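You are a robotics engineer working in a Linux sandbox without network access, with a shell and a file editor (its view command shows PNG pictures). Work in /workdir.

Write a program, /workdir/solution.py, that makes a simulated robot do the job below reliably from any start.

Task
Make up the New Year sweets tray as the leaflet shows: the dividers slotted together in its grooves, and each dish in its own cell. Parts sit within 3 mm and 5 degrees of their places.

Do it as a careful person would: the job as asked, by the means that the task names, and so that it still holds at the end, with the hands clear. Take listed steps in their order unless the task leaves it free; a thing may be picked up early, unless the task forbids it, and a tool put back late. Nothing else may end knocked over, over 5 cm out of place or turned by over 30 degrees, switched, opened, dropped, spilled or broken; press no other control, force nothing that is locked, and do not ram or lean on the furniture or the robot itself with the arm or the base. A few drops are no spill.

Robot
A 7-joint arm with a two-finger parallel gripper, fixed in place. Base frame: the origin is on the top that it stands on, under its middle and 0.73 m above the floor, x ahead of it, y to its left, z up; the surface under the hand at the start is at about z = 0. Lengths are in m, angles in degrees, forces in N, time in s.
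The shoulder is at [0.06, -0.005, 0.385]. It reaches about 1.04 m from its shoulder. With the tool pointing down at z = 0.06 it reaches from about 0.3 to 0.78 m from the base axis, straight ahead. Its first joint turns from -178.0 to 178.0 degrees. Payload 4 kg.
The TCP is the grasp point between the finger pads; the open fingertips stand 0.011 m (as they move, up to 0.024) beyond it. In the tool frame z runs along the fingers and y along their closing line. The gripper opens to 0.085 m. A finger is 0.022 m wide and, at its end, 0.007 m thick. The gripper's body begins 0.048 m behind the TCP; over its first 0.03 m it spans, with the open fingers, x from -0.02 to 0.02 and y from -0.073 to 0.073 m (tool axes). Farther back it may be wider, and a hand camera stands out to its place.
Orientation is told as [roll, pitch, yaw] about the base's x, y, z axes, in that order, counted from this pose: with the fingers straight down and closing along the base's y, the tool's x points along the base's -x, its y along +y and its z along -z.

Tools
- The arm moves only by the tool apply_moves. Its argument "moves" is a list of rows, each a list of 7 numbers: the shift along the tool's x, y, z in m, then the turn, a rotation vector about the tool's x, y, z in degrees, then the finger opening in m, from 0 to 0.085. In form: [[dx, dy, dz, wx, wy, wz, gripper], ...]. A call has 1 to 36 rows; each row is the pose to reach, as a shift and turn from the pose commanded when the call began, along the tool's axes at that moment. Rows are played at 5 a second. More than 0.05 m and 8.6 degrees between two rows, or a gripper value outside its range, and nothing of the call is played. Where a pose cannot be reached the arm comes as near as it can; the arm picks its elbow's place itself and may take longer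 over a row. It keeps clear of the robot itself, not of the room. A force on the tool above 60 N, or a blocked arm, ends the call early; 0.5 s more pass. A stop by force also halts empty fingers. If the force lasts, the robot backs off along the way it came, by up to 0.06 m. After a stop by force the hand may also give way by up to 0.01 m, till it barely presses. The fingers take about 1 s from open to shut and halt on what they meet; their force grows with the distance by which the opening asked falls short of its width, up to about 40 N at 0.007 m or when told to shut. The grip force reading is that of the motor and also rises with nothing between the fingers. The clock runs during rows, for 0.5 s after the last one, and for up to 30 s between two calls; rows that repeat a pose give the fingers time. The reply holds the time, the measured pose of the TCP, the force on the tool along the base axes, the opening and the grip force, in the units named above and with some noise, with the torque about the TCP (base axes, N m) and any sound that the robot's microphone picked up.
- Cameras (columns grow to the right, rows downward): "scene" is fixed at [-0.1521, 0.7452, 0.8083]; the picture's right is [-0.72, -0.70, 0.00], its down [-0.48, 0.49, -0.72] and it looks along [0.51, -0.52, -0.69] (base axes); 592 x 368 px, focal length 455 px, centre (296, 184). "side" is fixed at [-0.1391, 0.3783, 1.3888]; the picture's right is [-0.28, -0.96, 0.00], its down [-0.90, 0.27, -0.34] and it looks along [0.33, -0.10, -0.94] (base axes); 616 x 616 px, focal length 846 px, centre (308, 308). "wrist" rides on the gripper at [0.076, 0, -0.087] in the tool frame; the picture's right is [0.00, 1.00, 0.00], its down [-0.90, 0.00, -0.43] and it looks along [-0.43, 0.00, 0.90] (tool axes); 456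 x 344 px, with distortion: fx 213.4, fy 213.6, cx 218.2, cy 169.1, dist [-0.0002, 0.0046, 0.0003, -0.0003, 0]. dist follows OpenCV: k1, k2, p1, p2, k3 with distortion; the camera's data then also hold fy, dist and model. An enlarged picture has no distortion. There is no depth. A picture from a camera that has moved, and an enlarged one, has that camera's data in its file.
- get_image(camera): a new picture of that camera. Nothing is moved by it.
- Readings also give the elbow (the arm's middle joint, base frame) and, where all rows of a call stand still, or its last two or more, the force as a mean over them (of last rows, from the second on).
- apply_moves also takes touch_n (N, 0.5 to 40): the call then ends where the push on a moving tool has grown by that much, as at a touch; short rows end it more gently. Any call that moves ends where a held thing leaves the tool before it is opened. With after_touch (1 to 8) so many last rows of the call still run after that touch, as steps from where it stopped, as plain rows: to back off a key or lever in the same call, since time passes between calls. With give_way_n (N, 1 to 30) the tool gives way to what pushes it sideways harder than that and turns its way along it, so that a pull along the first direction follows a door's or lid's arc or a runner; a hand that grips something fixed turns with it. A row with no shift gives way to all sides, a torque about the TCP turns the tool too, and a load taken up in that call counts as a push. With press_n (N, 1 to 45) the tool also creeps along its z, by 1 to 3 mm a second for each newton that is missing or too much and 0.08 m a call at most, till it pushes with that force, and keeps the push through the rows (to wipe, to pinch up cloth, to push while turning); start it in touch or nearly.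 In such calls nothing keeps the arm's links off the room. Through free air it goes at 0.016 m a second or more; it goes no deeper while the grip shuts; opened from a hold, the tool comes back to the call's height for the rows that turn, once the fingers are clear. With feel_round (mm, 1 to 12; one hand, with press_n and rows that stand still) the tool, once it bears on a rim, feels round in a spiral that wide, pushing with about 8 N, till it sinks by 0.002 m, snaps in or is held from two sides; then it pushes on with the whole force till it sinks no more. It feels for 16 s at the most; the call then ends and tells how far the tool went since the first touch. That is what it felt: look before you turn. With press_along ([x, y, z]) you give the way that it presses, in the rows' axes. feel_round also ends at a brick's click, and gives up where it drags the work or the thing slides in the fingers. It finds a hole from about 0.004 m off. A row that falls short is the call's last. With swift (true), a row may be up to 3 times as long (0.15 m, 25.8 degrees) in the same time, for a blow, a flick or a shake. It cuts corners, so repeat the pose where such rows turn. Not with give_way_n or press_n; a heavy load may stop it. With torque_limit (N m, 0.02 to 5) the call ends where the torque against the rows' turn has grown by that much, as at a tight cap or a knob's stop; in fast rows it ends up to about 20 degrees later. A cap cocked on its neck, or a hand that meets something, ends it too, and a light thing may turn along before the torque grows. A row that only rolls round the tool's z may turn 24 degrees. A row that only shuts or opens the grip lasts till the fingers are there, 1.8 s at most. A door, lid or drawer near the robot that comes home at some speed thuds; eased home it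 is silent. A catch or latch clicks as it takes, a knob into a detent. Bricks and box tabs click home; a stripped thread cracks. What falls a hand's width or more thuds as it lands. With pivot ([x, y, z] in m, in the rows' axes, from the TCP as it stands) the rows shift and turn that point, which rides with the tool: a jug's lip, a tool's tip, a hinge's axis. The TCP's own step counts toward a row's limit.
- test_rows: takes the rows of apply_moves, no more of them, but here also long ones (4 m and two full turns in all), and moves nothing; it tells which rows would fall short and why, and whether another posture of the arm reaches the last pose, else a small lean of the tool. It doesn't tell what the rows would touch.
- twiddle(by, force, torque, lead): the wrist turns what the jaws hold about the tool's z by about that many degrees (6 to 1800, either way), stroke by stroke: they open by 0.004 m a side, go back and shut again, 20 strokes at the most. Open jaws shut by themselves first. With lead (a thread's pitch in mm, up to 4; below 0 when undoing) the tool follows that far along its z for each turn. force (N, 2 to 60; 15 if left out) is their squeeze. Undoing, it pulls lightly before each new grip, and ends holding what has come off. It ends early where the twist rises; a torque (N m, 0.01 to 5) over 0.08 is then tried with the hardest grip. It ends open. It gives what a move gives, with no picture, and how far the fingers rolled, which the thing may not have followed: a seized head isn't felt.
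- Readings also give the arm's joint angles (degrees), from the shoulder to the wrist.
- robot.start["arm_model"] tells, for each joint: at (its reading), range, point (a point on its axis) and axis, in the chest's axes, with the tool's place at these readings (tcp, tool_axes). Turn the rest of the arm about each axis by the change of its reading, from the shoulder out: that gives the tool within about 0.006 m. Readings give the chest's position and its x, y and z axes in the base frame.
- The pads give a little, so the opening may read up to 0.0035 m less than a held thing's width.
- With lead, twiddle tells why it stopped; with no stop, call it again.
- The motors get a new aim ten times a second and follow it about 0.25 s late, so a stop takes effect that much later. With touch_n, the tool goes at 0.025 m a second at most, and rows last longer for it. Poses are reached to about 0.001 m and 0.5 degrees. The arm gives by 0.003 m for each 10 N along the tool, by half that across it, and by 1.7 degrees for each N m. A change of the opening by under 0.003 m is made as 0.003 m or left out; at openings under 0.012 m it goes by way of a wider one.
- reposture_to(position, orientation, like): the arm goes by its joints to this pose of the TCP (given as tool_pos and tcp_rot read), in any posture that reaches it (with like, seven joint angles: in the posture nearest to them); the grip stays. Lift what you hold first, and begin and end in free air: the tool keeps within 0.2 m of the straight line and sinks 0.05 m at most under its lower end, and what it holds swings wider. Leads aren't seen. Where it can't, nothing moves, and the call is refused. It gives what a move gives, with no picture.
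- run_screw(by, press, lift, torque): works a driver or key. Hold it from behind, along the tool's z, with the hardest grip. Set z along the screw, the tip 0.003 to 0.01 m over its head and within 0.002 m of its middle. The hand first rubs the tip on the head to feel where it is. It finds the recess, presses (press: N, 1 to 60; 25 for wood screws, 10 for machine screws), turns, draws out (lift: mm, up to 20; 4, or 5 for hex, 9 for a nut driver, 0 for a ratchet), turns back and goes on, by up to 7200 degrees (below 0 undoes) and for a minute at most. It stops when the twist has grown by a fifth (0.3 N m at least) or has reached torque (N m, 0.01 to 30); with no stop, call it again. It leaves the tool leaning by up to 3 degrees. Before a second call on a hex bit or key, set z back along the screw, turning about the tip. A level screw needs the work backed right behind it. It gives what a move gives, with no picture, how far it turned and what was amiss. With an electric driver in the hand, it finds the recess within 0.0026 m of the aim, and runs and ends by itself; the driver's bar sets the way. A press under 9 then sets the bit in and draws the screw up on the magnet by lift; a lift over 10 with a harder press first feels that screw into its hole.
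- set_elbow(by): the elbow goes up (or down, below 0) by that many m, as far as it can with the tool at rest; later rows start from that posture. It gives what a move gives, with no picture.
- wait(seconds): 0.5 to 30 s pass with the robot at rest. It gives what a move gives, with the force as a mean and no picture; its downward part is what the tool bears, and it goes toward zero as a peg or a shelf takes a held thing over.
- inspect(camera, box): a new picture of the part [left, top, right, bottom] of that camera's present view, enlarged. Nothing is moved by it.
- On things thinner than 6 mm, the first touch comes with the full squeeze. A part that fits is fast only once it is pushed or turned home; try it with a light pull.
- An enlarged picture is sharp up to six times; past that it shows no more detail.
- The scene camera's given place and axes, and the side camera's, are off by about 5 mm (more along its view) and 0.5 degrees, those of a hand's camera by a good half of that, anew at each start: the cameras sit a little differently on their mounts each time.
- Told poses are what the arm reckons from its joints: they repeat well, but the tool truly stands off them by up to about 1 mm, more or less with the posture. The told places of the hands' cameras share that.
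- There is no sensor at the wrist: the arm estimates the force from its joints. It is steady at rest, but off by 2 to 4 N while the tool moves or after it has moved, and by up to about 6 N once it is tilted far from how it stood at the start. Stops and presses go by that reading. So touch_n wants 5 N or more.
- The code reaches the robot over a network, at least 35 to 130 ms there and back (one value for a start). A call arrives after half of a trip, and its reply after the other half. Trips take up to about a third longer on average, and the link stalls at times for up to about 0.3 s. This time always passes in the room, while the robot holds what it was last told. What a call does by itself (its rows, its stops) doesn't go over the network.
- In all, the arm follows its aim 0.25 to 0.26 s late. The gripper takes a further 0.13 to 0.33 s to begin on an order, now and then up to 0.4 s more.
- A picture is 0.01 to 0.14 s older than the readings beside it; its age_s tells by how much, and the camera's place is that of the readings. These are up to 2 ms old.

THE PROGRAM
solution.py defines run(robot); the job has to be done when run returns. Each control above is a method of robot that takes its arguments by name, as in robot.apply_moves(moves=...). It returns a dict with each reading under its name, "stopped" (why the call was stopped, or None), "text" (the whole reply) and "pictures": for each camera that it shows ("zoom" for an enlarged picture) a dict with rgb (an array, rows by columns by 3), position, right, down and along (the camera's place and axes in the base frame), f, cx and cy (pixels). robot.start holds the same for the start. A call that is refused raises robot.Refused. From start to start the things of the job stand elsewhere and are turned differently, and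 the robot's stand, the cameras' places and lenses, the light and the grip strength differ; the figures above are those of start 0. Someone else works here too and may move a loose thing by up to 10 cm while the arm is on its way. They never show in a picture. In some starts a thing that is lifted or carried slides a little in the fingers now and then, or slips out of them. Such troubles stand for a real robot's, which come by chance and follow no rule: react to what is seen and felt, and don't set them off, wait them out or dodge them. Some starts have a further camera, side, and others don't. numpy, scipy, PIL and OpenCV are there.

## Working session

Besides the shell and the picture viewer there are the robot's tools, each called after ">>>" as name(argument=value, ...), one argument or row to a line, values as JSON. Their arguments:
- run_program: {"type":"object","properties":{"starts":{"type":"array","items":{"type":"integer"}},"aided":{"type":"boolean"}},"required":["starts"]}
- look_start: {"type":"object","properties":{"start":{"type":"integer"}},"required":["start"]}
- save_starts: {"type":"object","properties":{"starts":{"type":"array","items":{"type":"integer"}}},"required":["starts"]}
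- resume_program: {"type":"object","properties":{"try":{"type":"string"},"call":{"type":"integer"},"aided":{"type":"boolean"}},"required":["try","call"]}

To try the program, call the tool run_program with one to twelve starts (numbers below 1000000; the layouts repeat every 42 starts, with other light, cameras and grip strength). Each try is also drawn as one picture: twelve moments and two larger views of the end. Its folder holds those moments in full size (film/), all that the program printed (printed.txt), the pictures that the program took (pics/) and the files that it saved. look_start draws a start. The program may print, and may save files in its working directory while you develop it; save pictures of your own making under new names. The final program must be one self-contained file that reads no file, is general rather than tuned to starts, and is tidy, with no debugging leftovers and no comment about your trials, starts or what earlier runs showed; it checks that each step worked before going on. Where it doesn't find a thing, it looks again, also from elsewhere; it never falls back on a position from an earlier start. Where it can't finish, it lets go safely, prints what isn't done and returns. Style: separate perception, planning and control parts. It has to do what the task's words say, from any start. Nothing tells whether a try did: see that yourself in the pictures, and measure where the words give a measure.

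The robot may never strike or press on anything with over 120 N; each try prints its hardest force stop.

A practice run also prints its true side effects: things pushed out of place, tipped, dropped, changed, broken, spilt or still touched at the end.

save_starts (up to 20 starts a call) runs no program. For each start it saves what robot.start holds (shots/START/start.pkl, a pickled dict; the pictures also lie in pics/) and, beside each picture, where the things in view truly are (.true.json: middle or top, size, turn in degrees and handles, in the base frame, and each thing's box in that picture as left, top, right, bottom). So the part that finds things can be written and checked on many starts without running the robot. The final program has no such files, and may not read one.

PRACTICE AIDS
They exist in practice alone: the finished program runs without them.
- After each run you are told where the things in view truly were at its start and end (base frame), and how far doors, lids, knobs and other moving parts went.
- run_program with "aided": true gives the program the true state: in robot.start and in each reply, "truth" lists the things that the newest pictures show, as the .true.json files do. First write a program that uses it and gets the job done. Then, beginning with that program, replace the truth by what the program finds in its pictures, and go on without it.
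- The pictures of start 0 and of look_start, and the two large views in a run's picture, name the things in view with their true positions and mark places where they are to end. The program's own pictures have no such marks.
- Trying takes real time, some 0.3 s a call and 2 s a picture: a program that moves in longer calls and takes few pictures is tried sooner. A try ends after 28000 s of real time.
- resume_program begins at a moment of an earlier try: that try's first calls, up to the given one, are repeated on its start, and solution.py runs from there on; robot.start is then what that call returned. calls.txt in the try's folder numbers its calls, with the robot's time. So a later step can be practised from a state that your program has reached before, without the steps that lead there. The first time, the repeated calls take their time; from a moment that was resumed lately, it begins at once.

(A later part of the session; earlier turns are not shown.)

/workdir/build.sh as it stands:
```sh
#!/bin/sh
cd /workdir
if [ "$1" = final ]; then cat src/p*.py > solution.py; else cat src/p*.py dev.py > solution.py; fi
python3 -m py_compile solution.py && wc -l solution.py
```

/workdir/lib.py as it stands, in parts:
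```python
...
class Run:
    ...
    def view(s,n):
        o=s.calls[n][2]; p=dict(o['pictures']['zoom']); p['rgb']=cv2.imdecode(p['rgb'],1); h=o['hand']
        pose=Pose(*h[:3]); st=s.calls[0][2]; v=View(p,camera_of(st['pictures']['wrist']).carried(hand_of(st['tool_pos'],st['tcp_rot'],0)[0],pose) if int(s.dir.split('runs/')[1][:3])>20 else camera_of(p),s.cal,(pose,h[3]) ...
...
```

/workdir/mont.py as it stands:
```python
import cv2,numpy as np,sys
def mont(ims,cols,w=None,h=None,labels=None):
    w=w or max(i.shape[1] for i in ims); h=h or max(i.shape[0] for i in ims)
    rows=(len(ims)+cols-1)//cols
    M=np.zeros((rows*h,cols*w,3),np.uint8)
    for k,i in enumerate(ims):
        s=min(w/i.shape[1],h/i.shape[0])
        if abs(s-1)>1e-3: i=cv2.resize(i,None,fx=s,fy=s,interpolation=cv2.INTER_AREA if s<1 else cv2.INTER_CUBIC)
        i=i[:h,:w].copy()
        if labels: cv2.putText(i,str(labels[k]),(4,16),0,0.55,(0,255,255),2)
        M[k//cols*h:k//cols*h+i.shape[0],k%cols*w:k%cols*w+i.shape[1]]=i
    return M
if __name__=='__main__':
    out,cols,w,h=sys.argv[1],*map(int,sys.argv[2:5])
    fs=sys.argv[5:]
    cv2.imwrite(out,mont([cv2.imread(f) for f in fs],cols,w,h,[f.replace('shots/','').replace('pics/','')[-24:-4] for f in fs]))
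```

```bash
cd /workdir && cat dev.py x_slip.py lib.py ev.py lg.sh lf.sh; grep -h calibrate runs/022_start*/log.txt | head -20; ls runs/022_start43
```

```text
# ---------------- dev wrapper (not part of the final program) ----------------
import pickle as _pk, time as _tm, builtins as _bi, traceback as _tb, sys as _sys
_log=[None]; _rec=[None]; _fits=[]
def LOG(*a):
    if _log[0]: _bi.print(*a,file=_log[0],flush=True)
def _mm(v): return '['+' '.join('%.1f'%(x*1e3) for x in v)+']'
def _short(t): return f"{t['name'].split()[0][:5]}{np.round(np.array(t['centre'])*1e3).astype(int).tolist()}y{t['yaw']:.0f}".replace(' ','')+(f"t{t['tilt']}" if t['tilt'] else '')
class _Rec:
    def __init__(s,r):
        s._r=r; s.start=r.start; s.Refused=r.Refused; s.n=0; s.calls=[('start',{},r.start)]; s.seen={}; s.truth=r.start.get('truth')
        s._diff(r.start)
    def _diff(s,o):
        out=[]
        if o.get('truth'): o['truth']=[dict(dict(yaw=0,tilt=0),**t) for t in o['truth'] if 'centre' in t and any(w in t['name'] for w in('dish','divider','tray','board'))]
        for t in o.get('truth') or []:
            k=_short(t); old=s.seen.setdefault(t['name'],[])
            if k not in old[-2 if 'short' in t['name'] else -1:]: old.append(k); out.append(k)
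        if o.get('truth'): s.truth=o['truth']
        return ' '.join(out)
    def __getattr__(s,name):
        def call(**k):
            s.n+=1
            try: o=getattr(s._r,name)(**k)
            except Exception as e:
                LOG(f'#{s.n}',name,'REFUSED',e); raise
            s.calls.append((name,k,o))
            if 'tool_pos' in o and name!='inspect':
                extra=[l for l in o['text'].split('\n') if l.split(':')[0] not in('time','tool_pos','tcp_rot','wrist_force','mean force','wrist_torque','grip_width','gripper_force','joint angles','elbow','chest position','chest axes',"joints allow a turn about the tool's z of")]
                LOG(f"#{s.n} t{o['time']:.0f} n{len(k.get('moves',[]))}{'T' if 'touch_n' in k else ''}",_mm(o['tool_pos']),str(o['tcp_rot']).replace(' ',''),'F'+str(np.round(o['wrist_force']).astype(int).tolist()).replace(' ',''),'w%.1f/%.0f'%(o['grip_width']*1e3,o['gripper_force']),(o['stopped'] or '').replace('the force on the tool changed by as much as was asked; the commanded pose now lies on the row\'s line, as far along as the tool got','TOUCH'),*[e for e in extra if not e.startswith('stopped')],s._diff(o))
            else: LOG(f'#{s.n}',name[:4],o['text'][:150] if name=='test_rows' else '',s._diff(o))
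            return o
        return call
def _vs(b):
    T=[t for t in (_rec[0].truth or []) if abs(max(t['size'])-max(b.size))<.004] if _rec[0] else []
    if not T: return ''
    t=min(T,key=lambda t:np.linalg.norm(b.centre-t['centre']))
    return 'err'+_mm(b.centre-t['centre'])+' true y%.0f t%s'%(t['yaw'],t['tilt'])
def _body(b): return 'None' if b is None else _mm(b.centre)+' y%.2f t%.1f@%.0f '%(b.yaw,b.tilt,bearing(b.up))+_vs(b)
_fit_body=fit_body
def fit_body(views,body,contour,freedom,spans,frame=np.eye(3)):
    b,sh=_fit_body(views,body,contour,freedom,spans,frame)
    who=_sys._getframe(1).f_code.co_name; colour=contour.args[0] if hasattr(contour,'args') else contour.__name__
    if who not in('fit_dish','settled'):
        LOG('   fit',who,colour,'share %.2f'%sh,'d'+_mm((b.centre-body.centre)@frame),_body(b))
        _fits.append((who,[getattr(v,'call',None) for v in views],body,colour,freedom,spans,frame,b,sh))
    return b,sh
def _logged(name,owner=None,fmt=lambda r:r):
    f=getattr(owner,name) if owner else globals()[name]
    def g(*a,**k):
        r=f(*a,**k); LOG('   '+name,*[x for x in a if isinstance(x,(int,str))],fmt(r)); return r
    setattr(owner,name,g) if owner else globals().__setitem__(name,g)
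_mm1=lambda r:'None' if r is None else '%.2f'%(r*1e3)
_logged('misfit',fmt=_mm1); _logged('read_leaflet'); _logged('calibrate',fmt=_body); _logged('spot_divider',fmt=_body)
SCORES=[]
_refine=refine_divider
def refine_divider(*a,**k):
    r=_refine(*a,**k); SCORES.append(r[0]); return r
SCORES.append(0)
_logged('spot_fallen_divider',fmt=lambda b:'s%.2f '%max(SCORES[-8:])+_body(b)+(' roll%.0f'%b.roll if b else ''))
_off=Scene.offset
def _off2(s,n):
    r=_off(s,n)
    if _sys._getframe(1).f_code.co_name not in('<listcomp>',): LOG('   offset',n,_mm1(r))
    return r
Scene.offset=_off2
_spot_dishes=spot_dishes
def spot_dishes(views,allowed,support,tries=None):
    r=_spot_dishes(views,allowed,support,tries)
    for c in allowed: LOG('   spot',c,_body(r.get(c)))
    _fits.append(('spot',[getattr(v,'call',None) for v in views],dict(r)))
    return r
_look=Eyes.look
def _look2(self,points=None):
    v=_look(self,points); v.call=_rec[0].n; _rec[0].calls[-1][2]['hand']=(v.hand[0].place,v.hand[0].yaw,v.hand[0].lean,v.hand[1]); _rec[0].cal=self.calibration; return v
Eyes.look=_look2
def _wrap(C,name):
    f=getattr(C,name)
    def g(self,*a,**k):
        LOG('>>',name,*[x for x in a if isinstance(x,(int,str))]); return f(self,*a,**k)
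    setattr(C,name,g)
for _C in (Job,Scout,DividerFitter,DividerRescuer,DishSetter):
    for _n in [n for n in vars(_C) if n[0]!='_' and n not in('view_from','views_round','views_all_round','can_take','find','tray_guesses','unplaced','persist') and callable(getattr(_C,n))]: _wrap(_C,_n)
for _n in ('take','let_go','put_back'): _wrap(Hand,_n)
_si=Setback.__init__
def _si2(self,*a): LOG('!! SETBACK',*a); Exception.__init__(self,*a)
Setback.__init__=_si2
_run=run
def _plain(x):
    if isinstance(x,Body): return ('Body',x.centre,x.axes,x.size)
    if isinstance(x,dict): return {k:_plain(v) for k,v in x.items()}
    if isinstance(x,(list,tuple)): return [_plain(v) for v in x]
    return x
def run(robot):
    _log[0]=open('log.txt','w'); rec=_rec[0]=_Rec(robot); t0=_tm.time(); c0=_tm.process_time(); del _fits[:]
    try: _run(rec)
    except Exception:
        LOG(_tb.format_exc()); raise
    finally:
        LOG('real %.0f cpu %.0f'%(_tm.time()-t0,_tm.process_time()-c0))
        for _,_,o in rec.calls:
            for p in o.get('pictures',{}).values(): p['rgb']=cv2.imencode('.png',p['rgb'])[1]
        cal=rec.__dict__.get('cal')
        _pk.dump(dict(calls=rec.calls,fits=_plain(_fits),cal=cal and (cal.mount,cal.grey)),open('calls.pkl','wb'))


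# ---- experiment: let each part go once, somewhere on its way ----
_am=_Rec.__getattr__
_job=[None]; _done=set(); _rng=[None]
_ji=Job.__init__
def _ji2(self,robot):
    _ji(self,robot); _job[0]=self; _done.clear()
    _rng[0]=np.random.default_rng(int(abs(robot.start['pictures']['scene']['position'][0])*1e6)+SEED)
Job.__init__=_ji2
_travel=Hand.travel
def _travel2(self,pose,opening=None):
    rng=_rng[0]; who=_sys._getframe(1).f_code.co_name
    if self.name is not None and self.name not in _done and who in('sight_slot','move') and (self.name in SWEETS)in KINDS:
        _done.add(self.name); arm=self.arm; start=arm.aim; dish=self.name in SWEETS
        goal=pose.at_height(max(pose.place[2],.125)); start=start.at_height(.125)
        if dish: s=np.clip(1-rng.uniform(.01,.2)/max(gap(start.place,goal.place),.05),0,1)
        else: s=rng.uniform(0,1)**1.5
        p=start.toward(goal,s).shifted(np.append(rng.normal(0,.006,2),0)); p=Pose(p.place,p.yaw,p.lean+np.append(rng.normal(0,6 if dish else 5,2),0))
        self.move(start,p); keep=arm.opening
        way=unit(goal.place-start.place)*rng.uniform(0,.04)
        arm.move(p.shifted(way),opening=self.width+.012,step=.012,rest=2)
        LOG('DROP',self.name)
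        self.move(arm.aim.shifted(UP*.03)); self.move(arm.aim,opening=keep,rest=4)
    return _travel(self,pose,opening)
Hand.travel=_travel2
SEED=0; KINDS=(False,True)
import glob,pickle,time,sys
exec(''.join(open(f).read() for f in sorted(glob.glob('/workdir/src/p*.py'))))
from mont import mont
import tr
np.set_printoptions(precision=2,suppress=True,linewidth=200)
def hand_of(place,rot,w): return (Pose.from_axes(np.array(place),Rotation.from_euler('xyz',rot,degrees=True).as_matrix()@TOOL_DOWN),w)
def draw(view,items,scale=1):
    im=np.ascontiguousarray(view.rgb[...,::-1].astype(np.uint8)); im[view.hidden]=im[view.hidden]//2+np.uint8([60,0,0])
    if scale!=1: im=cv2.resize(im,None,fx=scale,fy=scale,interpolation=cv2.INTER_CUBIC)
    for pts,col in items:
        for q in pts: cv2.circle(im,tuple(int(v) for v in (q+.5)*scale),1,col,-1)
    return im
class Run:
    def __init__(s,name):
        s.name=name; s.dir=(glob.glob(f'/workdir/runs/{name}')+sorted(glob.glob(f'/workdir/runs/{name}*')))[0]; d=pickle.load(open(s.dir+'/calls.pkl','rb')); s.calls=d['calls']; s.cal=Calibration(*d['cal']) if d['cal'] else Calibration()
        def un(x):
            if isinstance(x,tuple) and x and isinstance(x[0],str) and x[0]=='Body': return Body(*x[1:])
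            if isinstance(x,dict): return {k:un(v) for k,v in x.items()}
            if isinstance(x,list): return [un(v) for v in x]
            return x
        s.fits=un(d['fits'])
    def view(s,n):
        o=s.calls[n][2]; p=dict(o['pictures']['zoom']); p['rgb']=cv2.imdecode(p['rgb'],1); h=o['hand']
        pose=Pose(*h[:3]); st=s.calls[0][2]; v=View(p,camera_of(st['pictures']['wrist']).carried(hand_of(st['tool_pos'],st['tcp_rot'],0)[0],pose) if int(s.dir.split('runs/')[1][:3])>20 else camera_of(p),s.cal,(pose,h[3])); v.call=n; return v
    def truth(s,n): return s.calls[n][2].get('truth') or []
def overlay(v,body,contours,span=.001,scale=2):
    it=[]
    for c in contours(body,v):
        if len(c.points): it+=[(v.project(body.to_base(c.points)),(255,0,0)),(Outline(v,body,c,span).edges,(0,255,0))]
    return draw(v,it,scale)
def drops(pat='019'):
    for d in sorted(glob.glob(f'/workdir/runs/{pat}_*'),key=lambda d:(d.split('_')[0],int(d.split('start')[1]))):
        r=Run(d.split('/')[-1])
        for f in r.fits:
            if f[0]=='drop':
                _,number,mode,last,ns,tray,board,leaflet,berths,things=f
                if leaflet.size[2]<.015: leaflet=Body(leaflet.centre-.01*leaflet.up,leaflet.axes,LEAFLET_SIZE)
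                sc=Scene(tray,board,leaflet,berths,things)
                T=[t for n in ns for t in r.truth(n) if 'divider' in t['name'] and abs(t['size'][0]-last.size[0])<.01]
                yield r,number,last,ns,sc,T
"""events in a run: setbacks, slips, real time"""
import sys,glob,re
for d in sorted(glob.glob(f'runs/{sys.argv[1]}*'),key=lambda d:int(d.split('start')[1])):
    L=open(d+'/log.txt').read().split('\n'); out=[]; cur=''; last=''
    for l in L:
        m=re.match(r'>> (\w+) ?(.*)',l)
        if m:
            if m[1]=='place': cur=m[2]
            if m[1] in('survey','put_back','search_divider','stand_in_rack','lay_across_tray','drag','check_all','find_tray'): out.append(f'{cur}:{m[1]}')
            last=m[1]
        if l.startswith('!!'): out.append(f'{cur}:{last}:"{l[11:40]}"')
        m=re.match(r'#(\d+) .*held thing left',l)
        if m: out.append(f'SLIP#{m[1]}')
        m=re.search(r'find_top_break.* (-?[\d.]+)$',l)
        if m and abs(float(m[1]))>1.6: out.append(f'tb{m[1]}')
        if 'Error' in l or 'REFUSED' in l: out.append(l[:80])
        if l.startswith('real'): out.append(l)
    o=[]
    for x in out:
        if o and o[-1][0]==x: o[-1][1]+=1
        else: o.append([x,1])
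    print(d[5:],' '.join(x+(f'x{n}' if n>1 else '') for x,n in o[1:])[:int(sys.argv[2]) if len(sys.argv)>2 else 700])
#!/bin/sh
# lg.sh RUN PATTERN N : N lines of the log from the first match
grep -v -E '^#[0-9]+ insp $|look_along' runs/$1/log.txt | grep -m1 -A$3 -E "$2" | sed -e 's/divider_contours/div/; s/tray_contours/tray/; s/stopped in row/row/; s/the commanded pose is now the measured one//' | cut -c1-${4:-170}
#!/bin/sh
# lf.sh RUN PATTERN N : condensed log
grep -v -E '^#[0-9]+ insp $|^>> (advance|move|locate|take|recover|follow_tray|choose_move)|w8[45]\.[0-9]/0 *$|fit_tray|^   misfit|test every' runs/$1/log.txt | grep -m1 -A$3 -E "$2" | sed -e 's/divider_contours/div/; s/tray_contours/tray/; s/stopped in row/row/; s/the commanded pose is now the measured one//' | cut -c1-${4:-175}
   calibrate [313.5 245.1 33.0] y0.05 t0.0@0 err[0.5 0.1 0.0] true y-90 t0
   calibrate [313.3 245.0 33.0] y-0.06 t0.0@0 err[0.3 0.0 0.0] true y-90 t0
   calibrate [313.1 244.9 33.0] y-0.23 t0.0@0 err[0.1 -0.1 0.0] true y-90 t0
   calibrate [313.2 244.9 33.0] y0.01 t0.0@0 err[0.2 -0.1 0.0] true y-90 t0
   calibrate [313.0 344.2 33.0] y-0.06 t0.0@0 err[-0.0 -0.8 0.0] true y-90 t0
   calibrate [313.0 344.2 33.0] y-0.12 t0.0@0 err[-0.0 -0.8 0.0] true y-90 t0
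   calibrate [313.1 294.9 33.0] y-0.05 t0.0@0 err[0.1 -0.1 0.0] true y-90 t0
   calibrate [313.2 294.9 33.0] y0.04 t0.0@0 err[0.2 -0.1 0.0] true y-90 t0
   calibrate [312.6 293.8 33.0] y0.18 t0.0@0 err[-0.4 -1.2 0.0] true y-90 t0
   calibrate [312.6 293.9 33.0] y-0.20 t0.0@0 err[-0.4 -1.1 0.0] true y-90 t0
   calibrate [312.9 145.1 33.0] y0.19 t0.0@0 err[-0.1 0.1 0.0] true y-90 t0
   calibrate [312.9 145.1 33.0] y-0.10 t0.0@0 err[-0.1 0.1 0.0] true y-90 t0
calls.pkl
calls.txt
film
film.png
log.txt
pics
printed.txt
solution.py
```

```bash
cd /workdir && ./build.sh && cp -r src /tmp/src_023
```

```text
2041 solution.py
```

>>> run_program(
  starts=[14,15,16,17,18,19,20,21,22,25],
)

```text
start 14: the program ran to its end; ended at 407 s after 226 calls; force stops 0; side effects: none; picture: runs/023_start14/film.png
truly, at the start (base frame, m): long divider middle [0.44, 0.345, 0.031], turned -90.0 degrees; short divider middle [0.37, 0.125, 0.031], turned 0.0 degrees; short divider middle [0.37, 0.065, 0.031], turned 0.0 degrees; yellow sweets dish middle [0.309, 0.707, 0.034], turned -108.0 degrees; green sweets dish middle [0.418, -0.061, 0.034], turned 6.0 degrees; white sweets dish middle [0.309, 0.54, 0.034], turned -94.0 degrees; blue sweets dish middle [0.427, 0.657, 0.034], turned 110.0 degrees; pink sweets dish middle [0.398, 0.536, 0.034], turned -176.0 degrees; purple sweets dish middle [0.34, 0.63, 0.034], turned -90.0 degrees; sweets tray leaflet middle [0.59, 0.345, 0.133], turned -90.0 degrees; lacquer sweets tray middle [0.313, 0.345, 0.033], turned -90.0 degrees; sweets board middle [0.325, 0.345, 0.013], turned -90.0 degrees
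truly, at the end (base frame, m): long divider middle [0.313, 0.345, 0.039], turned -90.0 degrees; short divider middle [0.313, 0.382, 0.039], turned 0.0 degrees; short divider middle [0.313, 0.307, 0.039], turned 0.0 degrees; yellow sweets dish middle [0.349, 0.418, 0.046], turned -126.0 degrees; green sweets dish middle [0.35, 0.345, 0.046], turned 54.0 degrees; white sweets dish middle [0.27, 0.419, 0.051], turned -107.0 degrees; blue sweets dish middle [0.427, 0.657, 0.034], turned 110.0 degrees; pink sweets dish middle [0.398, 0.536, 0.034], turned -176.0 degrees; purple sweets dish middle [0.34, 0.63, 0.034], turned -90.0 degrees; lacquer sweets tray middle [0.313, 0.345, 0.033], turned -90.0 degrees; sweets board middle [0.325, 0.345, 0.013], turned -90.0 degrees; sweets tray leaflet middle [0.59, 0.345, 0.133], turned -90.0 degrees
Stopped: there is no way to take it. Not done: the white dish, the blue dish, the pink dish, the purple dish.

start 15: the program ran to its end; ended at 488 s after 292 calls; force stops 0; side effects: none; picture: runs/023_start15/film.png
truly, at the start (base frame, m): long divider middle [0.44, 0.295, 0.031], turned -90.0 degrees; short divider middle [0.37, 0.075, 0.031], turned 0.0 degrees; short divider middle [0.37, 0.015, 0.031], turned 0.0 degrees; yellow sweets dish middle [0.43, 0.58, 0.034], turned -90.0 degrees; green sweets dish middle [0.415, -0.132, 0.034], turned -34.0 degrees; white sweets dish middle [0.34, 0.49, 0.034], turned -90.0 degrees; blue sweets dish middle [0.441, 0.664, 0.034], turned 28.0 degrees; pink sweets dish middle [0.43, 0.49, 0.034], turned -90.0 degrees; purple sweets dish middle [0.321, 0.582, 0.034], turned 44.0 degrees; lacquer sweets tray middle [0.313, 0.295, 0.033], turned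 -90.0 degrees; sweets board middle [0.325, 0.295, 0.013], turned -90.0 degrees
truly, at the end (base frame, m): long divider middle [0.313, 0.295, 0.039], turned -90.0 degrees; short divider middle [0.314, 0.332, 0.039], turned 0.0 degrees; short divider middle [0.313, 0.258, 0.039], turned 0.0 degrees; yellow sweets dish middle [0.352, 0.37, 0.046], turned -90.0 degrees; green sweets dish middle [0.351, 0.295, 0.046], turned 26.0 degrees; white sweets dish middle [0.351, 0.22, 0.046], turned -105.0 degrees; blue sweets dish middle [0.276, 0.37, 0.046], turned 13.0 degrees; pink sweets dish middle [0.276, 0.295, 0.046], turned -90.0 degrees; purple sweets dish middle [0.275, 0.22, 0.046], turned 29.0 degrees; lacquer sweets tray middle [0.313, 0.295, 0.033], turned -90.0 degrees; sweets board middle [0.325, 0.295, 0.013], turned -90.0 degrees; sweets tray leaflet middle [0.591, 0.364, 0.133], turned -90.0 degrees
The dividers and the dishes are in their places.

start 16: the program ran to its end; ended at 491 s after 294 calls; force stops 0; side effects: none; picture: runs/023_start16/film.png
truly, at the start (base frame, m): long divider middle [0.44, 0.145, 0.031], turned -90.0 degrees; short divider middle [0.37, -0.075, 0.031], turned 0.0 degrees; short divider middle [0.37, -0.135, 0.031], turned 0.0 degrees; yellow sweets dish middle [0.43, 0.43, 0.034], turned -90.0 degrees; green sweets dish middle [0.324, -0.267, 0.034], turned 41.0 degrees; white sweets dish middle [0.302, 0.338, 0.034], turned -43.0 degrees; blue sweets dish middle [0.439, 0.527, 0.034], turned 167.0 degrees; pink sweets dish middle [0.407, 0.325, 0.034], turned -5.0 degrees; purple sweets dish middle [0.342, 0.555, 0.034], turned -34.0 degrees; sweets tray leaflet middle [0.59, 0.145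, 0.133], turned -90.0 degrees; lacquer sweets tray middle [0.313, 0.145, 0.033], turned -90.0 degrees; sweets board middle [0.325, 0.145, 0.013], turned -90.0 degrees
truly, at the end (base frame, m): long divider middle [0.313, 0.145, 0.039], turned -90.0 degrees; short divider middle [0.314, 0.182, 0.039], turned 0.0 degrees; short divider middle [0.314, 0.107, 0.039], turned 0.0 degrees; yellow sweets dish middle [0.351, 0.22, 0.046], turned -90.0 degrees; green sweets dish middle [0.351, 0.145, 0.046], turned 41.0 degrees; white sweets dish middle [0.35, 0.07, 0.046], turned -43.0 degrees; blue sweets dish middle [0.276, 0.219, 0.046], turned 167.0 degrees; pink sweets dish middle [0.277, 0.145, 0.046], turned -5.0 degrees; purple sweets dish middle [0.276, 0.07, 0.046], turned -50.0 degrees; lacquer sweets tray middle [0.313, 0.145, 0.033], turned -90.0 degrees; sweets board middle [0.325, 0.145, 0.013], turned -90.0 degrees; sweets tray leaflet middle [0.59, 0.145, 0.133], turned -90.0 degrees
The dividers and the dishes are in their places.

start 17: the program ran to its end; ended at 519 s after 325 calls; force stops 0; side effects: none; picture: runs/023_start17/film.png
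truly, at the start (base frame, m): long divider middle [0.44, 0.245, 0.031], turned -90.0 degrees; short divider middle [0.37, 0.025, 0.031], turned 0.0 degrees; short divider middle [0.37, -0.035, 0.031], turned 0.0 degrees; yellow sweets dish middle [0.427, 0.635, 0.034], turned 18.0 degrees; green sweets dish middle [0.45, -0.183, 0.034], turned 39.0 degrees; white sweets dish middle [0.333, 0.419, 0.034], turned 26.0 degrees; blue sweets dish middle [0.325, 0.671, 0.034], turned -9.0 degrees; pink sweets dish middle [0.423, 0.412, 0.034], turned 11.0 degrees; purple sweets dish middle [0.327, 0.535, 0.034], turned 151.0 degrees; sweets tray leaflet middle [0.59, 0.245, 0.133], turned -90.0 degrees; lacquer sweets tray middle [0.313, 0.245, 0.033], turned -90.0 degrees; sweets board middle [0.325, 0.245, 0.013], turned -90.0 degrees
truly, at the end (base frame, m): long divider middle [0.313, 0.245, 0.039], turned -90.0 degrees; short divider middle [0.314, 0.282, 0.039], turned 0.0 degrees; short divider middle [0.314, 0.208, 0.039], turned 0.0 degrees; yellow sweets dish middle [0.352, 0.319, 0.046], turned 3.0 degrees; green sweets dish middle [0.35, 0.244, 0.046], turned 99.0 degrees; white sweets dish middle [0.351, 0.17, 0.046], turned 26.0 degrees; blue sweets dish middle [0.277, 0.32, 0.046], turned -23.0 degrees; pink sweets dish middle [0.277, 0.244, 0.046], turned 11.0 degrees; purple sweets dish middle [0.276, 0.169, 0.046], turned 136.0 degrees; lacquer sweets tray middle [0.313, 0.245, 0.033], turned -90.0 degrees; sweets board middle [0.325, 0.245, 0.013], turned -90.0 degrees; sweets tray leaflet middle [0.59, 0.245, 0.133], turned -90.0 degrees
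The dividers and the dishes are in their places.

start 18: the program ran to its end; ended at 714 s after 410 calls; force stops 0; side effects: none; picture: runs/023_start18/film.png
truly, at the start (base frame, m): long divider middle [0.44, 0.195, 0.031], turned -90.0 degrees; short divider middle [0.37, -0.025, 0.031], turned 0.0 degrees; short divider middle [0.37, -0.085, 0.031], turned 0.0 degrees; yellow sweets dish middle [0.431, 0.469, 0.034], turned 170.0 degrees; green sweets dish middle [0.401, -0.15, 0.034], turned -123.0 degrees; white sweets dish middle [0.34, 0.39, 0.034], turned -90.0 degrees; blue sweets dish middle [0.403, 0.619, 0.034], turned 26.0 degrees; pink sweets dish middle [0.43, 0.39, 0.034], turned -90.0 degrees; purple sweets dish middle [0.318, 0.593, 0.034], turned 165.0 degrees; sweets tray leaflet middle [0.59, 0.195, 0.133], turned -90.0 degrees; lacquer sweets tray middle [0.313, 0.195, 0.033], turned -90.0 degrees; sweets board middle [0.325, 0.195, 0.013], turned -90.0 degrees
truly, at the end (base frame, m): long divider middle [0.313, 0.195, 0.039], turned -90.0 degrees; short divider middle [0.313, 0.232, 0.039], turned 0.0 degrees; short divider middle [0.313, 0.158, 0.039], turned 0.0 degrees; yellow sweets dish middle [0.35, 0.27, 0.046], turned 169.0 degrees; green sweets dish middle [0.351, 0.195, 0.046], turned -64.0 degrees; white sweets dish middle [0.351, 0.12, 0.046], turned -90.0 degrees; blue sweets dish middle [0.276, 0.27, 0.046], turned -4.0 degrees; pink sweets dish middle [0.275, 0.196, 0.046], turned -90.0 degrees; purple sweets dish middle [0.276, 0.121, 0.046], turned -56.0 degrees; lacquer sweets tray middle [0.313, 0.195, 0.033], turned -90.0 degrees; sweets board middle [0.325, 0.195, 0.013], turned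 -90.0 degrees; sweets tray leaflet middle [0.59, 0.195, 0.133], turned -90.0 degrees
truly, parts that move: herb spinner crank turns from 0 (shut) to 360 (open) degrees: -0 at the start, -0 to -0 on the way, -0 at the end
The dividers and the dishes are in their places.

start 19: the program ran to its end; ended at 504 s after 293 calls; force stops 0; side effects: none; picture: runs/023_start19/film.png
truly, at the start (base frame, m): long divider middle [0.44, 0.145, 0.031], turned -90.0 degrees; short divider middle [0.37, -0.075, 0.031], turned 0.0 degrees; short divider middle [0.37, -0.135, 0.031], turned 0.0 degrees; yellow sweets dish middle [0.326, 0.545, 0.034], turned -24.0 degrees; green sweets dish middle [0.309, -0.193, 0.034], turned -40.0 degrees; white sweets dish middle [0.315, 0.317, 0.034], turned -73.0 degrees; blue sweets dish middle [0.412, 0.447, 0.034], turned -85.0 degrees; pink sweets dish middle [0.442, 0.324, 0.034], turned 140.0 degrees; purple sweets dish middle [0.31, 0.449, 0.034], turned -10.0 degrees; sweets tray leaflet middle [0.592, 0.121, 0.133], turned -90.0 degrees; lacquer sweets tray middle [0.313, 0.145, 0.033], turned -90.0 degrees; sweets board middle [0.325, 0.145, 0.013], turned -90.0 degrees
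truly, at the end (base frame, m): long divider middle [0.313, 0.145, 0.039], turned -90.0 degrees; short divider middle [0.313, 0.183, 0.039], turned 0.0 degrees; short divider middle [0.313, 0.108, 0.039], turned 0.0 degrees; yellow sweets dish middle [0.351, 0.221, 0.046], turned -38.0 degrees; green sweets dish middle [0.35, 0.144, 0.046], turned -40.0 degrees; white sweets dish middle [0.35, 0.07, 0.046], turned -73.0 degrees; blue sweets dish middle [0.276, 0.221, 0.046], turned -85.0 degrees; pink sweets dish middle [0.276, 0.145, 0.046], turned 140.0 degrees; purple sweets dish middle [0.275, 0.069, 0.046], turned -27.0 degrees; lacquer sweets tray middle [0.313, 0.145, 0.033], turned -90.0 degrees; sweets board middle [0.325, 0.145, 0.013], turned -90.0 degrees; sweets tray leaflet middle [0.592, 0.121, 0.133], turned -90.0 degrees
The dividers and the dishes are in their places.

start 20: the program ran to its end; ended at 524 s after 299 calls; force stops 0; side effects: none; picture: runs/023_start20/film.png
truly, at the start (base frame, m): long divider middle [0.44, 0.245, 0.031], turned -90.0 degrees; short divider middle [0.37, 0.025, 0.031], turned 0.0 degrees; short divider middle [0.37, -0.035, 0.031], turned 0.0 degrees; yellow sweets dish middle [0.343, 0.532, 0.034], turned -25.0 degrees; green sweets dish middle [0.309, -0.099, 0.034], turned 66.0 degrees; white sweets dish middle [0.34, 0.44, 0.034], turned -90.0 degrees; blue sweets dish middle [0.426, 0.647, 0.034], turned 79.0 degrees; pink sweets dish middle [0.43, 0.44, 0.034], turned -90.0 degrees; purple sweets dish middle [0.326, 0.625, 0.034], turned -178.0 degrees; lacquer sweets tray middle [0.313, 0.245, 0.033], turned -90.0 degrees; sweets board middle [0.325, 0.245, 0.013],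 turned -90.0 degrees; sweets tray leaflet middle [0.59, 0.245, 0.133], turned -90.0 degrees
truly, at the end (base frame, m): long divider middle [0.313, 0.245, 0.039], turned -90.0 degrees; short divider middle [0.313, 0.283, 0.039], turned 0.0 degrees; short divider middle [0.314, 0.207, 0.039], turned 0.0 degrees; yellow sweets dish middle [0.351, 0.321, 0.046], turned -40.0 degrees; green sweets dish middle [0.35, 0.245, 0.046], turned 126.0 degrees; white sweets dish middle [0.351, 0.17, 0.046], turned -90.0 degrees; blue sweets dish middle [0.276, 0.32, 0.046], turned 59.0 degrees; pink sweets dish middle [0.276, 0.245, 0.046], turned -91.0 degrees; purple sweets dish middle [0.276, 0.17, 0.046], turned 167.0 degrees; lacquer sweets tray middle [0.313, 0.245, 0.033], turned -90.0 degrees; sweets board middle [0.325, 0.245, 0.013], turned -90.0 degrees; sweets tray leaflet middle [0.59, 0.245, 0.133], turned -90.0 degrees
The dividers and the dishes are in their places.

start 21: the program ran to its end; ended at 639 s after 384 calls; force stops 0; side effects: none; picture: runs/023_start21/film.png
truly, at the start (base frame, m): long divider middle [0.44, 0.345, 0.031], turned -90.0 degrees; short divider middle [0.37, 0.125, 0.031], turned 0.0 degrees; short divider middle [0.37, 0.065, 0.031], turned 0.0 degrees; yellow sweets dish middle [0.447, 0.614, 0.034], turned 87.0 degrees; green sweets dish middle [0.442, -0.07, 0.034], turned 82.0 degrees; white sweets dish middle [0.34, 0.54, 0.034], turned -90.0 degrees; blue sweets dish middle [0.377, 0.752, 0.034], turned 89.0 degrees; pink sweets dish middle [0.43, 0.54, 0.034], turned -90.0 degrees; purple sweets dish middle [0.371, 0.637, 0.034], turned -5.0 degrees; sweets tray leaflet middle [0.594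, 0.359, 0.133], turned -90.0 degrees; lacquer sweets tray middle [0.313, 0.345, 0.033], turned -90.0 degrees; sweets board middle [0.325, 0.345, 0.013], turned -90.0 degrees
truly, at the end (base frame, m): long divider middle [0.313, 0.345, 0.039], turned -90.0 degrees; short divider middle [0.313, 0.383, 0.039], turned 0.0 degrees; short divider middle [0.313, 0.308, 0.039], turned 0.0 degrees; yellow sweets dish middle [0.351, 0.42, 0.046], turned 102.0 degrees; green sweets dish middle [0.352, 0.345, 0.046], turned 127.0 degrees; white sweets dish middle [0.352, 0.27, 0.046], turned -101.0 degrees; blue sweets dish middle [0.276, 0.421, 0.046], turned 101.0 degrees; pink sweets dish middle [0.276, 0.345, 0.046], turned -89.0 degrees; purple sweets dish middle [0.276, 0.27, 0.046], turned -20.0 degrees; lacquer sweets tray middle [0.313, 0.345, 0.033], turned -90.0 degrees; sweets board middle [0.325, 0.345, 0.013], turned -90.0 degrees; sweets tray leaflet middle [0.594, 0.359, 0.133], turned -90.0 degrees
The dividers and the dishes are in their places.

start 22: the program ran to its end; ended at 553 s after 325 calls; force stops 0; side effects: none; picture: runs/023_start22/film.png
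truly, at the start (base frame, m): long divider middle [0.44, 0.245, 0.031], turned -90.0 degrees; short divider middle [0.37, 0.025, 0.031], turned 0.0 degrees; short divider middle [0.37, -0.035, 0.031], turned 0.0 degrees; yellow sweets dish middle [0.32, 0.615, 0.034], turned 122.0 degrees; green sweets dish middle [0.344, -0.163, 0.034], turned 20.0 degrees; white sweets dish middle [0.303, 0.424, 0.034], turned -38.0 degrees; blue sweets dish middle [0.422, 0.646, 0.034], turned -111.0 degrees; pink sweets dish middle [0.396, 0.419, 0.034], turned 115.0 degrees; purple sweets dish middle [0.31, 0.523, 0.034], turned -124.0 degrees; sweets tray leaflet middle [0.592, 0.249, 0.133], turned -90.0 degrees
truly, at the end (base frame, m): long divider middle [0.313, 0.245, 0.039], turned -90.0 degrees; short divider middle [0.313, 0.283, 0.039], turned 0.0 degrees; short divider middle [0.313, 0.208, 0.039], turned 0.0 degrees; yellow sweets dish middle [0.35, 0.321, 0.046], turned 107.0 degrees; green sweets dish middle [0.349, 0.245, 0.046], turned 79.0 degrees; white sweets dish middle [0.35, 0.17, 0.046], turned -56.0 degrees; blue sweets dish middle [0.275, 0.32, 0.046], turned -126.0 degrees; pink sweets dish middle [0.275, 0.246, 0.046], turned 118.0 degrees; purple sweets dish middle [0.275, 0.171, 0.046], turned -139.0 degrees; lacquer sweets tray middle [0.313, 0.245, 0.033], turned -90.0 degrees; sweets board middle [0.325, 0.245, 0.013], turned -90.0 degrees; sweets tray leaflet middle [0.592, 0.249, 0.133], turned -90.0 degrees
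The dividers and the dishes are in their places.

start 25: the program ran to its end; ended at 533 s after 313 calls; force stops 0; side effects: none; picture: runs/023_start25/film.png
truly, at the start (base frame, m): long divider middle [0.44, 0.295, 0.031], turned -90.0 degrees; short divider middle [0.37, 0.075, 0.031], turned 0.0 degrees; short divider middle [0.37, 0.015, 0.031], turned 0.0 degrees; yellow sweets dish middle [0.327, 0.69, 0.034], turned -136.0 degrees; green sweets dish middle [0.339, -0.157, 0.028], turned -16.0 degrees; white sweets dish middle [0.327, 0.495, 0.034], turned -177.0 degrees; blue sweets dish middle [0.416, 0.704, 0.034], turned 113.0 degrees; pink sweets dish middle [0.43, 0.49, 0.034], turned -90.0 degrees; purple sweets dish middle [0.364, 0.594, 0.034], turned -170.0 degrees; lacquer sweets tray middle [0.313, 0.295, 0.033], turned -90.0 degrees; sweets tray leaflet middle [0.59, 0.295, 0.133], turned -90.0 degrees; sweets board middle [0.325, 0.295, 0.013], turned -90.0 degrees
truly, at the end (base frame, m): long divider middle [0.313, 0.295, 0.039], turned -90.0 degrees; short divider middle [0.313, 0.332, 0.039], turned 0.0 degrees; short divider middle [0.313, 0.258, 0.039], turned 0.0 degrees; yellow sweets dish middle [0.351, 0.37, 0.046], turned -151.0 degrees; green sweets dish middle [0.35, 0.294, 0.046], turned 118.0 degrees; white sweets dish middle [0.35, 0.22, 0.046], turned 168.0 degrees; blue sweets dish middle [0.276, 0.371, 0.046], turned 97.0 degrees; pink sweets dish middle [0.276, 0.294, 0.046], turned -90.0 degrees; purple sweets dish middle [0.275, 0.22, 0.046], turned 175.0 degrees; lacquer sweets tray middle [0.313, 0.295, 0.033], turned -90.0 degrees; sweets board middle [0.325, 0.295, 0.013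], turned -90.0 degrees; sweets tray leaflet middle [0.59, 0.295, 0.133], turned -90.0 degrees
The dividers and the dishes are in their places.
```

```bash
cd /workdir; python3 ev.py 023 500; ./lf.sh 023_start14 '>> place white' 70 | grep -v insp
```

```text
023_start14 :survey SLIP#185 white:take:"it slipped out of the fingers" white:choose_move:"there is no way to take it"x5 real 627 cpu 43
023_start15 :survey purple:check_all real 766 cpu 29
023_start16 :survey purple:check_all real 775 cpu 30
023_start17 :survey purple:check_all 0:check_all real 782 cpu 33
023_start18 :survey SLIP#304 purple:take:"it slipped out of the fingers" purple:pick:"it isn't where it was" purple:locate:"the way was blocked" purple:check_all real 1028 cpu 41
023_start19 :survey purple:check_all real 767 cpu 29
023_start20 :survey purple:check_all real 804 cpu 30
023_start21 :survey SLIP#206 blue:set_down:"it slipped out of the fingers" SLIP#221 blue:take:"it slipped out of the fingers" purple:check_all 0:stand_in_rack 0:take:"the fingers met something on " 0:check_all real 929 cpu 37
023_start22 :survey purple:pick:"it isn't where it was" purple:survey purple:check_all real 865 cpu 32
023_start25 :survey purple:check_all real 844 cpu 32
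>> place white
   spot white [308.5 539.5 34.0] y0.00 t0.0@0 
   offset white 273.12
>> pick white
#180 t324 n15 [308.8 539.6 95.0] [0.0,0.1,-119.9] F[2,-2,1] w69.9/0  
   fit pick white share 1.00 d[0.1 0.0 0.0] [308.6 539.5 34.0] y0.00 t0.0@0 
#182 t327 n8T [308.8 539.5 59.6] [0.0,0.1,-119.8] F[1,-2,1] w69.9/0  
#183 t328 n3 [308.7 539.6 60.0] [0.0,0.1,-119.8] F[1,-2,1] w55.6/28  
#184 t330 n5 [308.5 539.2 110.7] [0.0,0.1,-119.8] F[2,0,0] w55.6/29  
#185 t332 n11 [337.2 350.0 139.8] [-0.2,0.3,-130.8] F[2,0,0] w45.9/0 row 7: the held thing left the tool;  
!! SETBACK it slipped out of the fingers
#186 t333 n5 [337.5 349.2 175.5] [-0.2,0.3,-130.8] F[2,-2,1] w45.9/0  
   spot white [348.5 345.0 44.0] y-178.20 t159.3@126 
   offset white 83.22
!! SETBACK there is no way to take it
   spot white [349.9 344.2 43.2] y179.96 t169.3@2 
   offset white 76.36
!! SETBACK there is no way to take it
   spot white [349.0 344.8 43.4] y-179.00 t164.8@130 
   offset white 81.14
!! SETBACK there is no way to take it
   spot white [349.3 344.6 43.7] y-179.10 t165.4@127 
   offset white 81.09
!! SETBACK there is no way to take it
   spot white [348.6 345.0 44.0] y-178.30 t160.5@136 
   offset white 82.05
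!! SETBACK there is no way to take it
real 627 cpu 43
```

View /workdir/runs/023_start14/film.png

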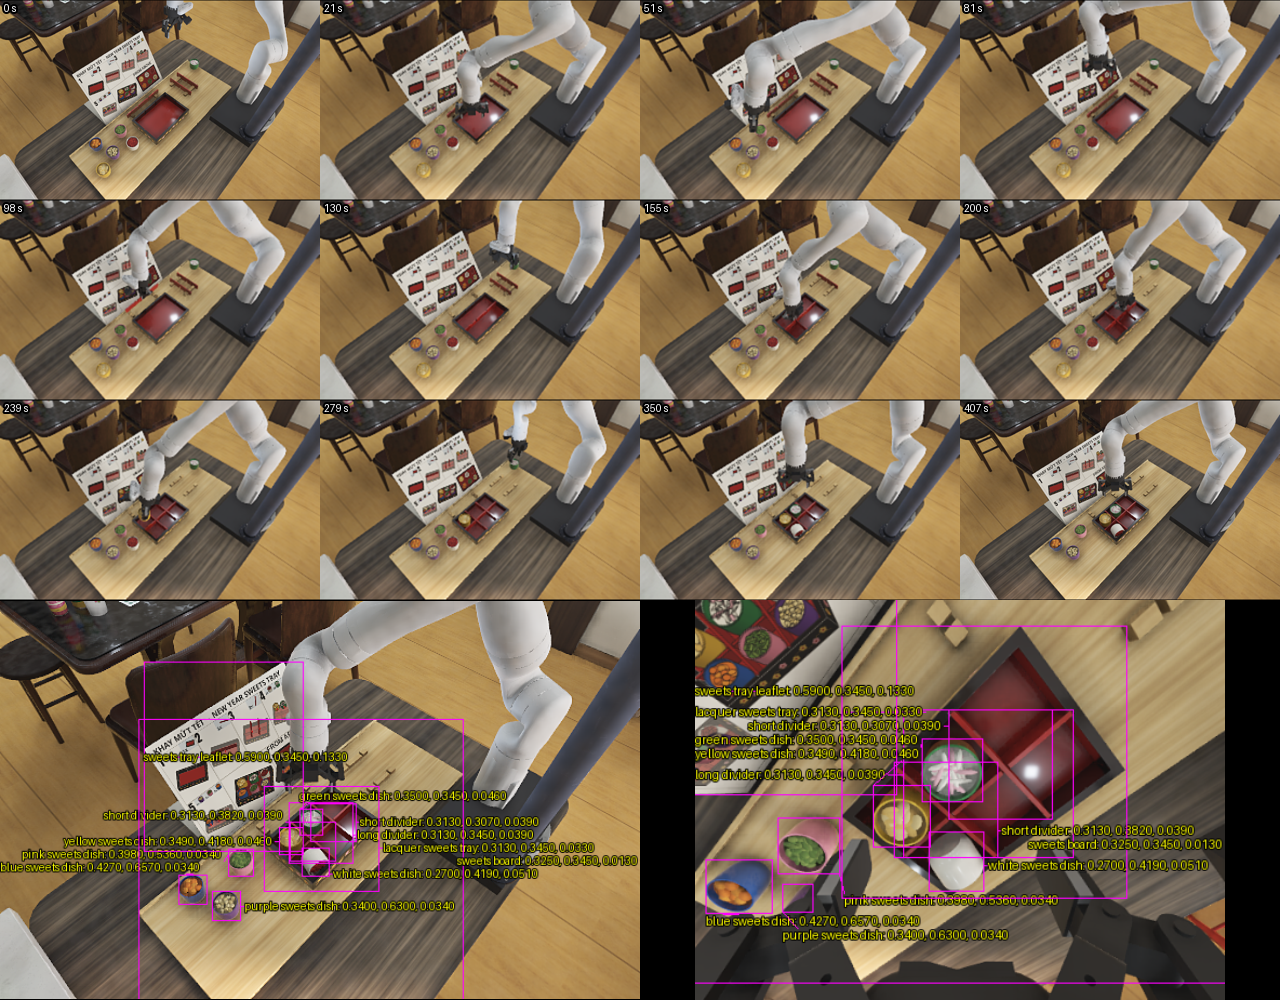

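```bash
cd /workdir && ./lf.sh 023_start21 '>> check_all' 75 | grep -v insp; echo ======; ./lf.sh 023_start17 '>> check_all' 22 | grep -v insp; echo =====; ./lf.sh 023_start18 'SETBACK it slipped' 60 | grep -v insp
```

```text
>> check_all
   fit fit_divider div share 0.86 d[0.4 0.5 -1.4] [313.4 343.3 37.1] y-90.06 t0.2@64 
   fit fit_divider div share 0.85 d[0.3 0.0 -0.7] [314.3 382.8 39.2] y-0.04 t0.1@-62 
   fit fit_divider div share 0.93 d[-2.3 0.1 -0.2] [312.1 307.8 39.2] y-0.05 t0.3@0 
   spot blue [275.4 421.0 46.0] y0.00 t0.0@0 
   spot yellow [351.3 420.9 46.0] y0.00 t0.0@0 
   spot white [352.0 270.0 46.0] y0.00 t0.0@0 
   spot pink [275.8 345.6 46.0] y0.00 t0.0@0 
   spot green [351.8 345.3 46.0] y0.00 t0.0@0 
   spot purple [275.6 270.4 46.0] y0.00 t0.0@0 
   offset 0 2.42
   offset 1 0.43
   offset 2 0.68
   offset blue 0.75
   offset yellow 0.84
   offset white 1.34
   offset pink 0.33
   offset green 1.12
   offset purple 0.09
>> place 0
   fit fit_divider div share 0.87 d[-0.1 -0.2 -0.2] [313.2 343.3 36.9] y-90.12 t0.2@57 
   offset 0 2.52
>> stand_in_rack 0
#352 t613 n23 [313.6 378.7 95.3] [-0.3,0.1,-90.1] F[0,-1,0] w19.2/0  
#353 t615 n8T [313.7 379.1 77.9] [-0.3,0.1,-90.1] F[0,1,1] w19.2/0 row 6: TOUCH 
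!! SETBACK the fingers met something on their way to it
#354 t616 n5 [312.7 378.9 112.7] [0.1,-0.2,-90.2] F[0,0,-1] w19.2/0  
   fit fit_divider div share 0.86 d[-0.6 0.2 1.6] [313.4 343.9 38.3] y-90.05 t0.1@-40 
   offset 0 0.91
>> check_all
======
>> check_all
   fit fit_divider div share 0.85 d[-0.2 0.2 -1.6] [313.4 245.9 36.9] y-90.14 t0.1@90 
   fit fit_divider div share 0.82 d[-1.4 -0.1 1.5] [312.6 281.3 39.2] y-0.04 t0.2@41 
=====
!! SETBACK it slipped out of the fingers
#305 t538 n5 [303.7 411.2 175.4] [0.1,-4.8,-125.8] F[0,-1,1] w45.8/0  
   spot purple [276.0 409.0 29.6] y-179.88 t174.4@-33 
   offset purple 291.75
>> pick purple
#314 t556 n9 [289.2 400.4 71.5] [0.0,-19.4,146.8] F[0,0,-1] w70.0/0  
   fit pick purple share 0.35 d[-2.7 1.9 0.0] [273.3 410.9 29.6] y-179.88 t174.4@-33 
!! SETBACK it isn't where it was
#316 t558 n5 [298.4 394.6 105.8] [-0.1,-19.3,146.8] F[0,-1,1] w70.0/0  
   spot purple [275.6 408.9 31.2] y-179.98 t177.7@-63 
   offset purple 291.23
>> pick purple
#325 t575 n13 [289.5 382.4 63.7] [-0.3,42.7,-63.2] F[-2,-1,-2] w70.0/0  
   fit pick purple share 0.49 d[-0.6 0.1 0.0] [274.9 408.9 31.2] y-179.98 t177.7@-63 
#327 t577 n8T [278.7 402.6 38.9] [0.3,42.8,-62.7] F[1,0,-1] w70.0/0  
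#328 t579 n3 [278.7 402.6 39.0] [0.3,42.8,-62.7] F[1,0,-1] w55.6/22  
#329 t581 n5 [278.4 402.8 88.9] [0.3,42.8,-62.8] F[1,0,-3] w55.6/23  
#330 t588 n23 [208.5 408.4 101.5] [-0.3,-44.9,-0.7] F[1,-1,0] w55.6/22  
>> measure_held purple
   fit measure_held purple share 0.66 d[-0.7 0.4 1.3] [217.4 408.7 93.4] y-93.92 t95.5@-1 
>> set_down
#332 t590 n3 [206.5 407.4 87.3] [0.2,-50.3,-0.5] F[1,-1,-1] w55.6/22  
#333 t593 n15T [206.7 408.1 47.1] [0.2,-50.4,-1.1] F[1,-2,1] w55.6/23  
>> let_go
#334 t595 n3 [206.8 408.2 46.2] [0.2,-50.4,-1.1] F[0,-2,0] w70.3/0  
#335 t597 n5 [179.1 408.7 68.0] [0.2,-50.4,-1.1] F[1,-1,0] w70.3/0  
#336 t598 n0 [179.2 408.2 68.5] [-0.1,-50.3,-0.9] F[0,1,0] w70.3/0  
   spot purple [212.6 415.5 40.0] y90.23 t90.0@0 
   offset purple 308.63
>> pick purple
#345 t617 n19 [253.7 415.8 72.8] [-0.2,-45.0,-179.4] F[-1,-1,-1] w70.3/0  
   fit pick purple share 0.83 d[1.0 1.2 0.0] [213.6 416.7 40.0] y90.23 t90.0@0 
#347 t619 n8T [229.8 417.0 47.6] [-0.1,-45.0,-179.5] F[-2,0,-2] w70.3/0  
#348 t621 n3 [229.9 417.0 47.8] [-0.2,-45.0,-179.5] F[-2,-1,-2] w54.9/27  
#349 t623 n5 [230.2 416.7 97.8] [0.3,-45.2,-179.8] F[0,0,-2] w54.9/26  
#350 t629 n19 [208.3 406.5 105.2] [0.4,44.9,-164.8] F[0,0,-2] w54.9/26  
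>> measure_held purple
   fit measure_held purple share 0.98 d[0.0 0.2 0.6] [216.4 408.3 88.5] y14.91 t1.2@-172 
>> set_down
#352 t630 n3 [208.7 405.9 91.3] [0.0,43.8,-165.1] F[-1,0,-2] w54.9/27  
#353 t634 n15T [208.2 406.4 51.3] [0.2,43.9,-164.9] F[0,0,3] w54.9/26  
>> let_go
#354 t636 n3 [208.3 406.3 51.4] [0.1,43.8,-164.9] F[1,0,0] w70.0/0  
#355 t638 n5 [184.7 399.6 74.7] [0.1,43.8,-164.9] F[0,0,-1] w70.0/0  
```

```bash
cd /workdir && grep -n -m3 -B6 read_leaflet runs/023_start15/log.txt | cut -c1-120; ls v | head -80; python3 - <<'E'
from lib import *
r=Run('023_start15')
import re
L=open(r.dir+'/log.txt').read().split('\n')
i=[k for k,l in enumerate(L) if 'read_leaflet' in l][0]
n=int(re.match(r'#(\d+)',L[i-2]).group(1))
v=r.view(n); cv2.imwrite('v/leaf.png',cv2.resize(v.rgb[...,::-1].astype(np.uint8),None,fx=2,fy=2,interpolation=cv2.INTER_CUBIC)); print(v.rgb.shape)
E
```

```text
23-   calibrate [313.3 294.7 33.0] y-0.09 t0.0@0 
24->> study_leaflet
25-#20 t43 n22 [363.1 211.6 177.2] [14.4,0.9,-93.7] F[1,-4,0] w85.3/0  
26-#21 t47 n17 [398.6 194.5 219.6] [0.2,-24.8,-0.3] F[0,-3,0] w85.3/0  
27-#22 insp  
28-#23 insp  
29:   read_leaflet ['yellow', 'green', 'white', 'blue', 'pink', 'purple']
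a.png
b.png
(347, 456, 3)
```

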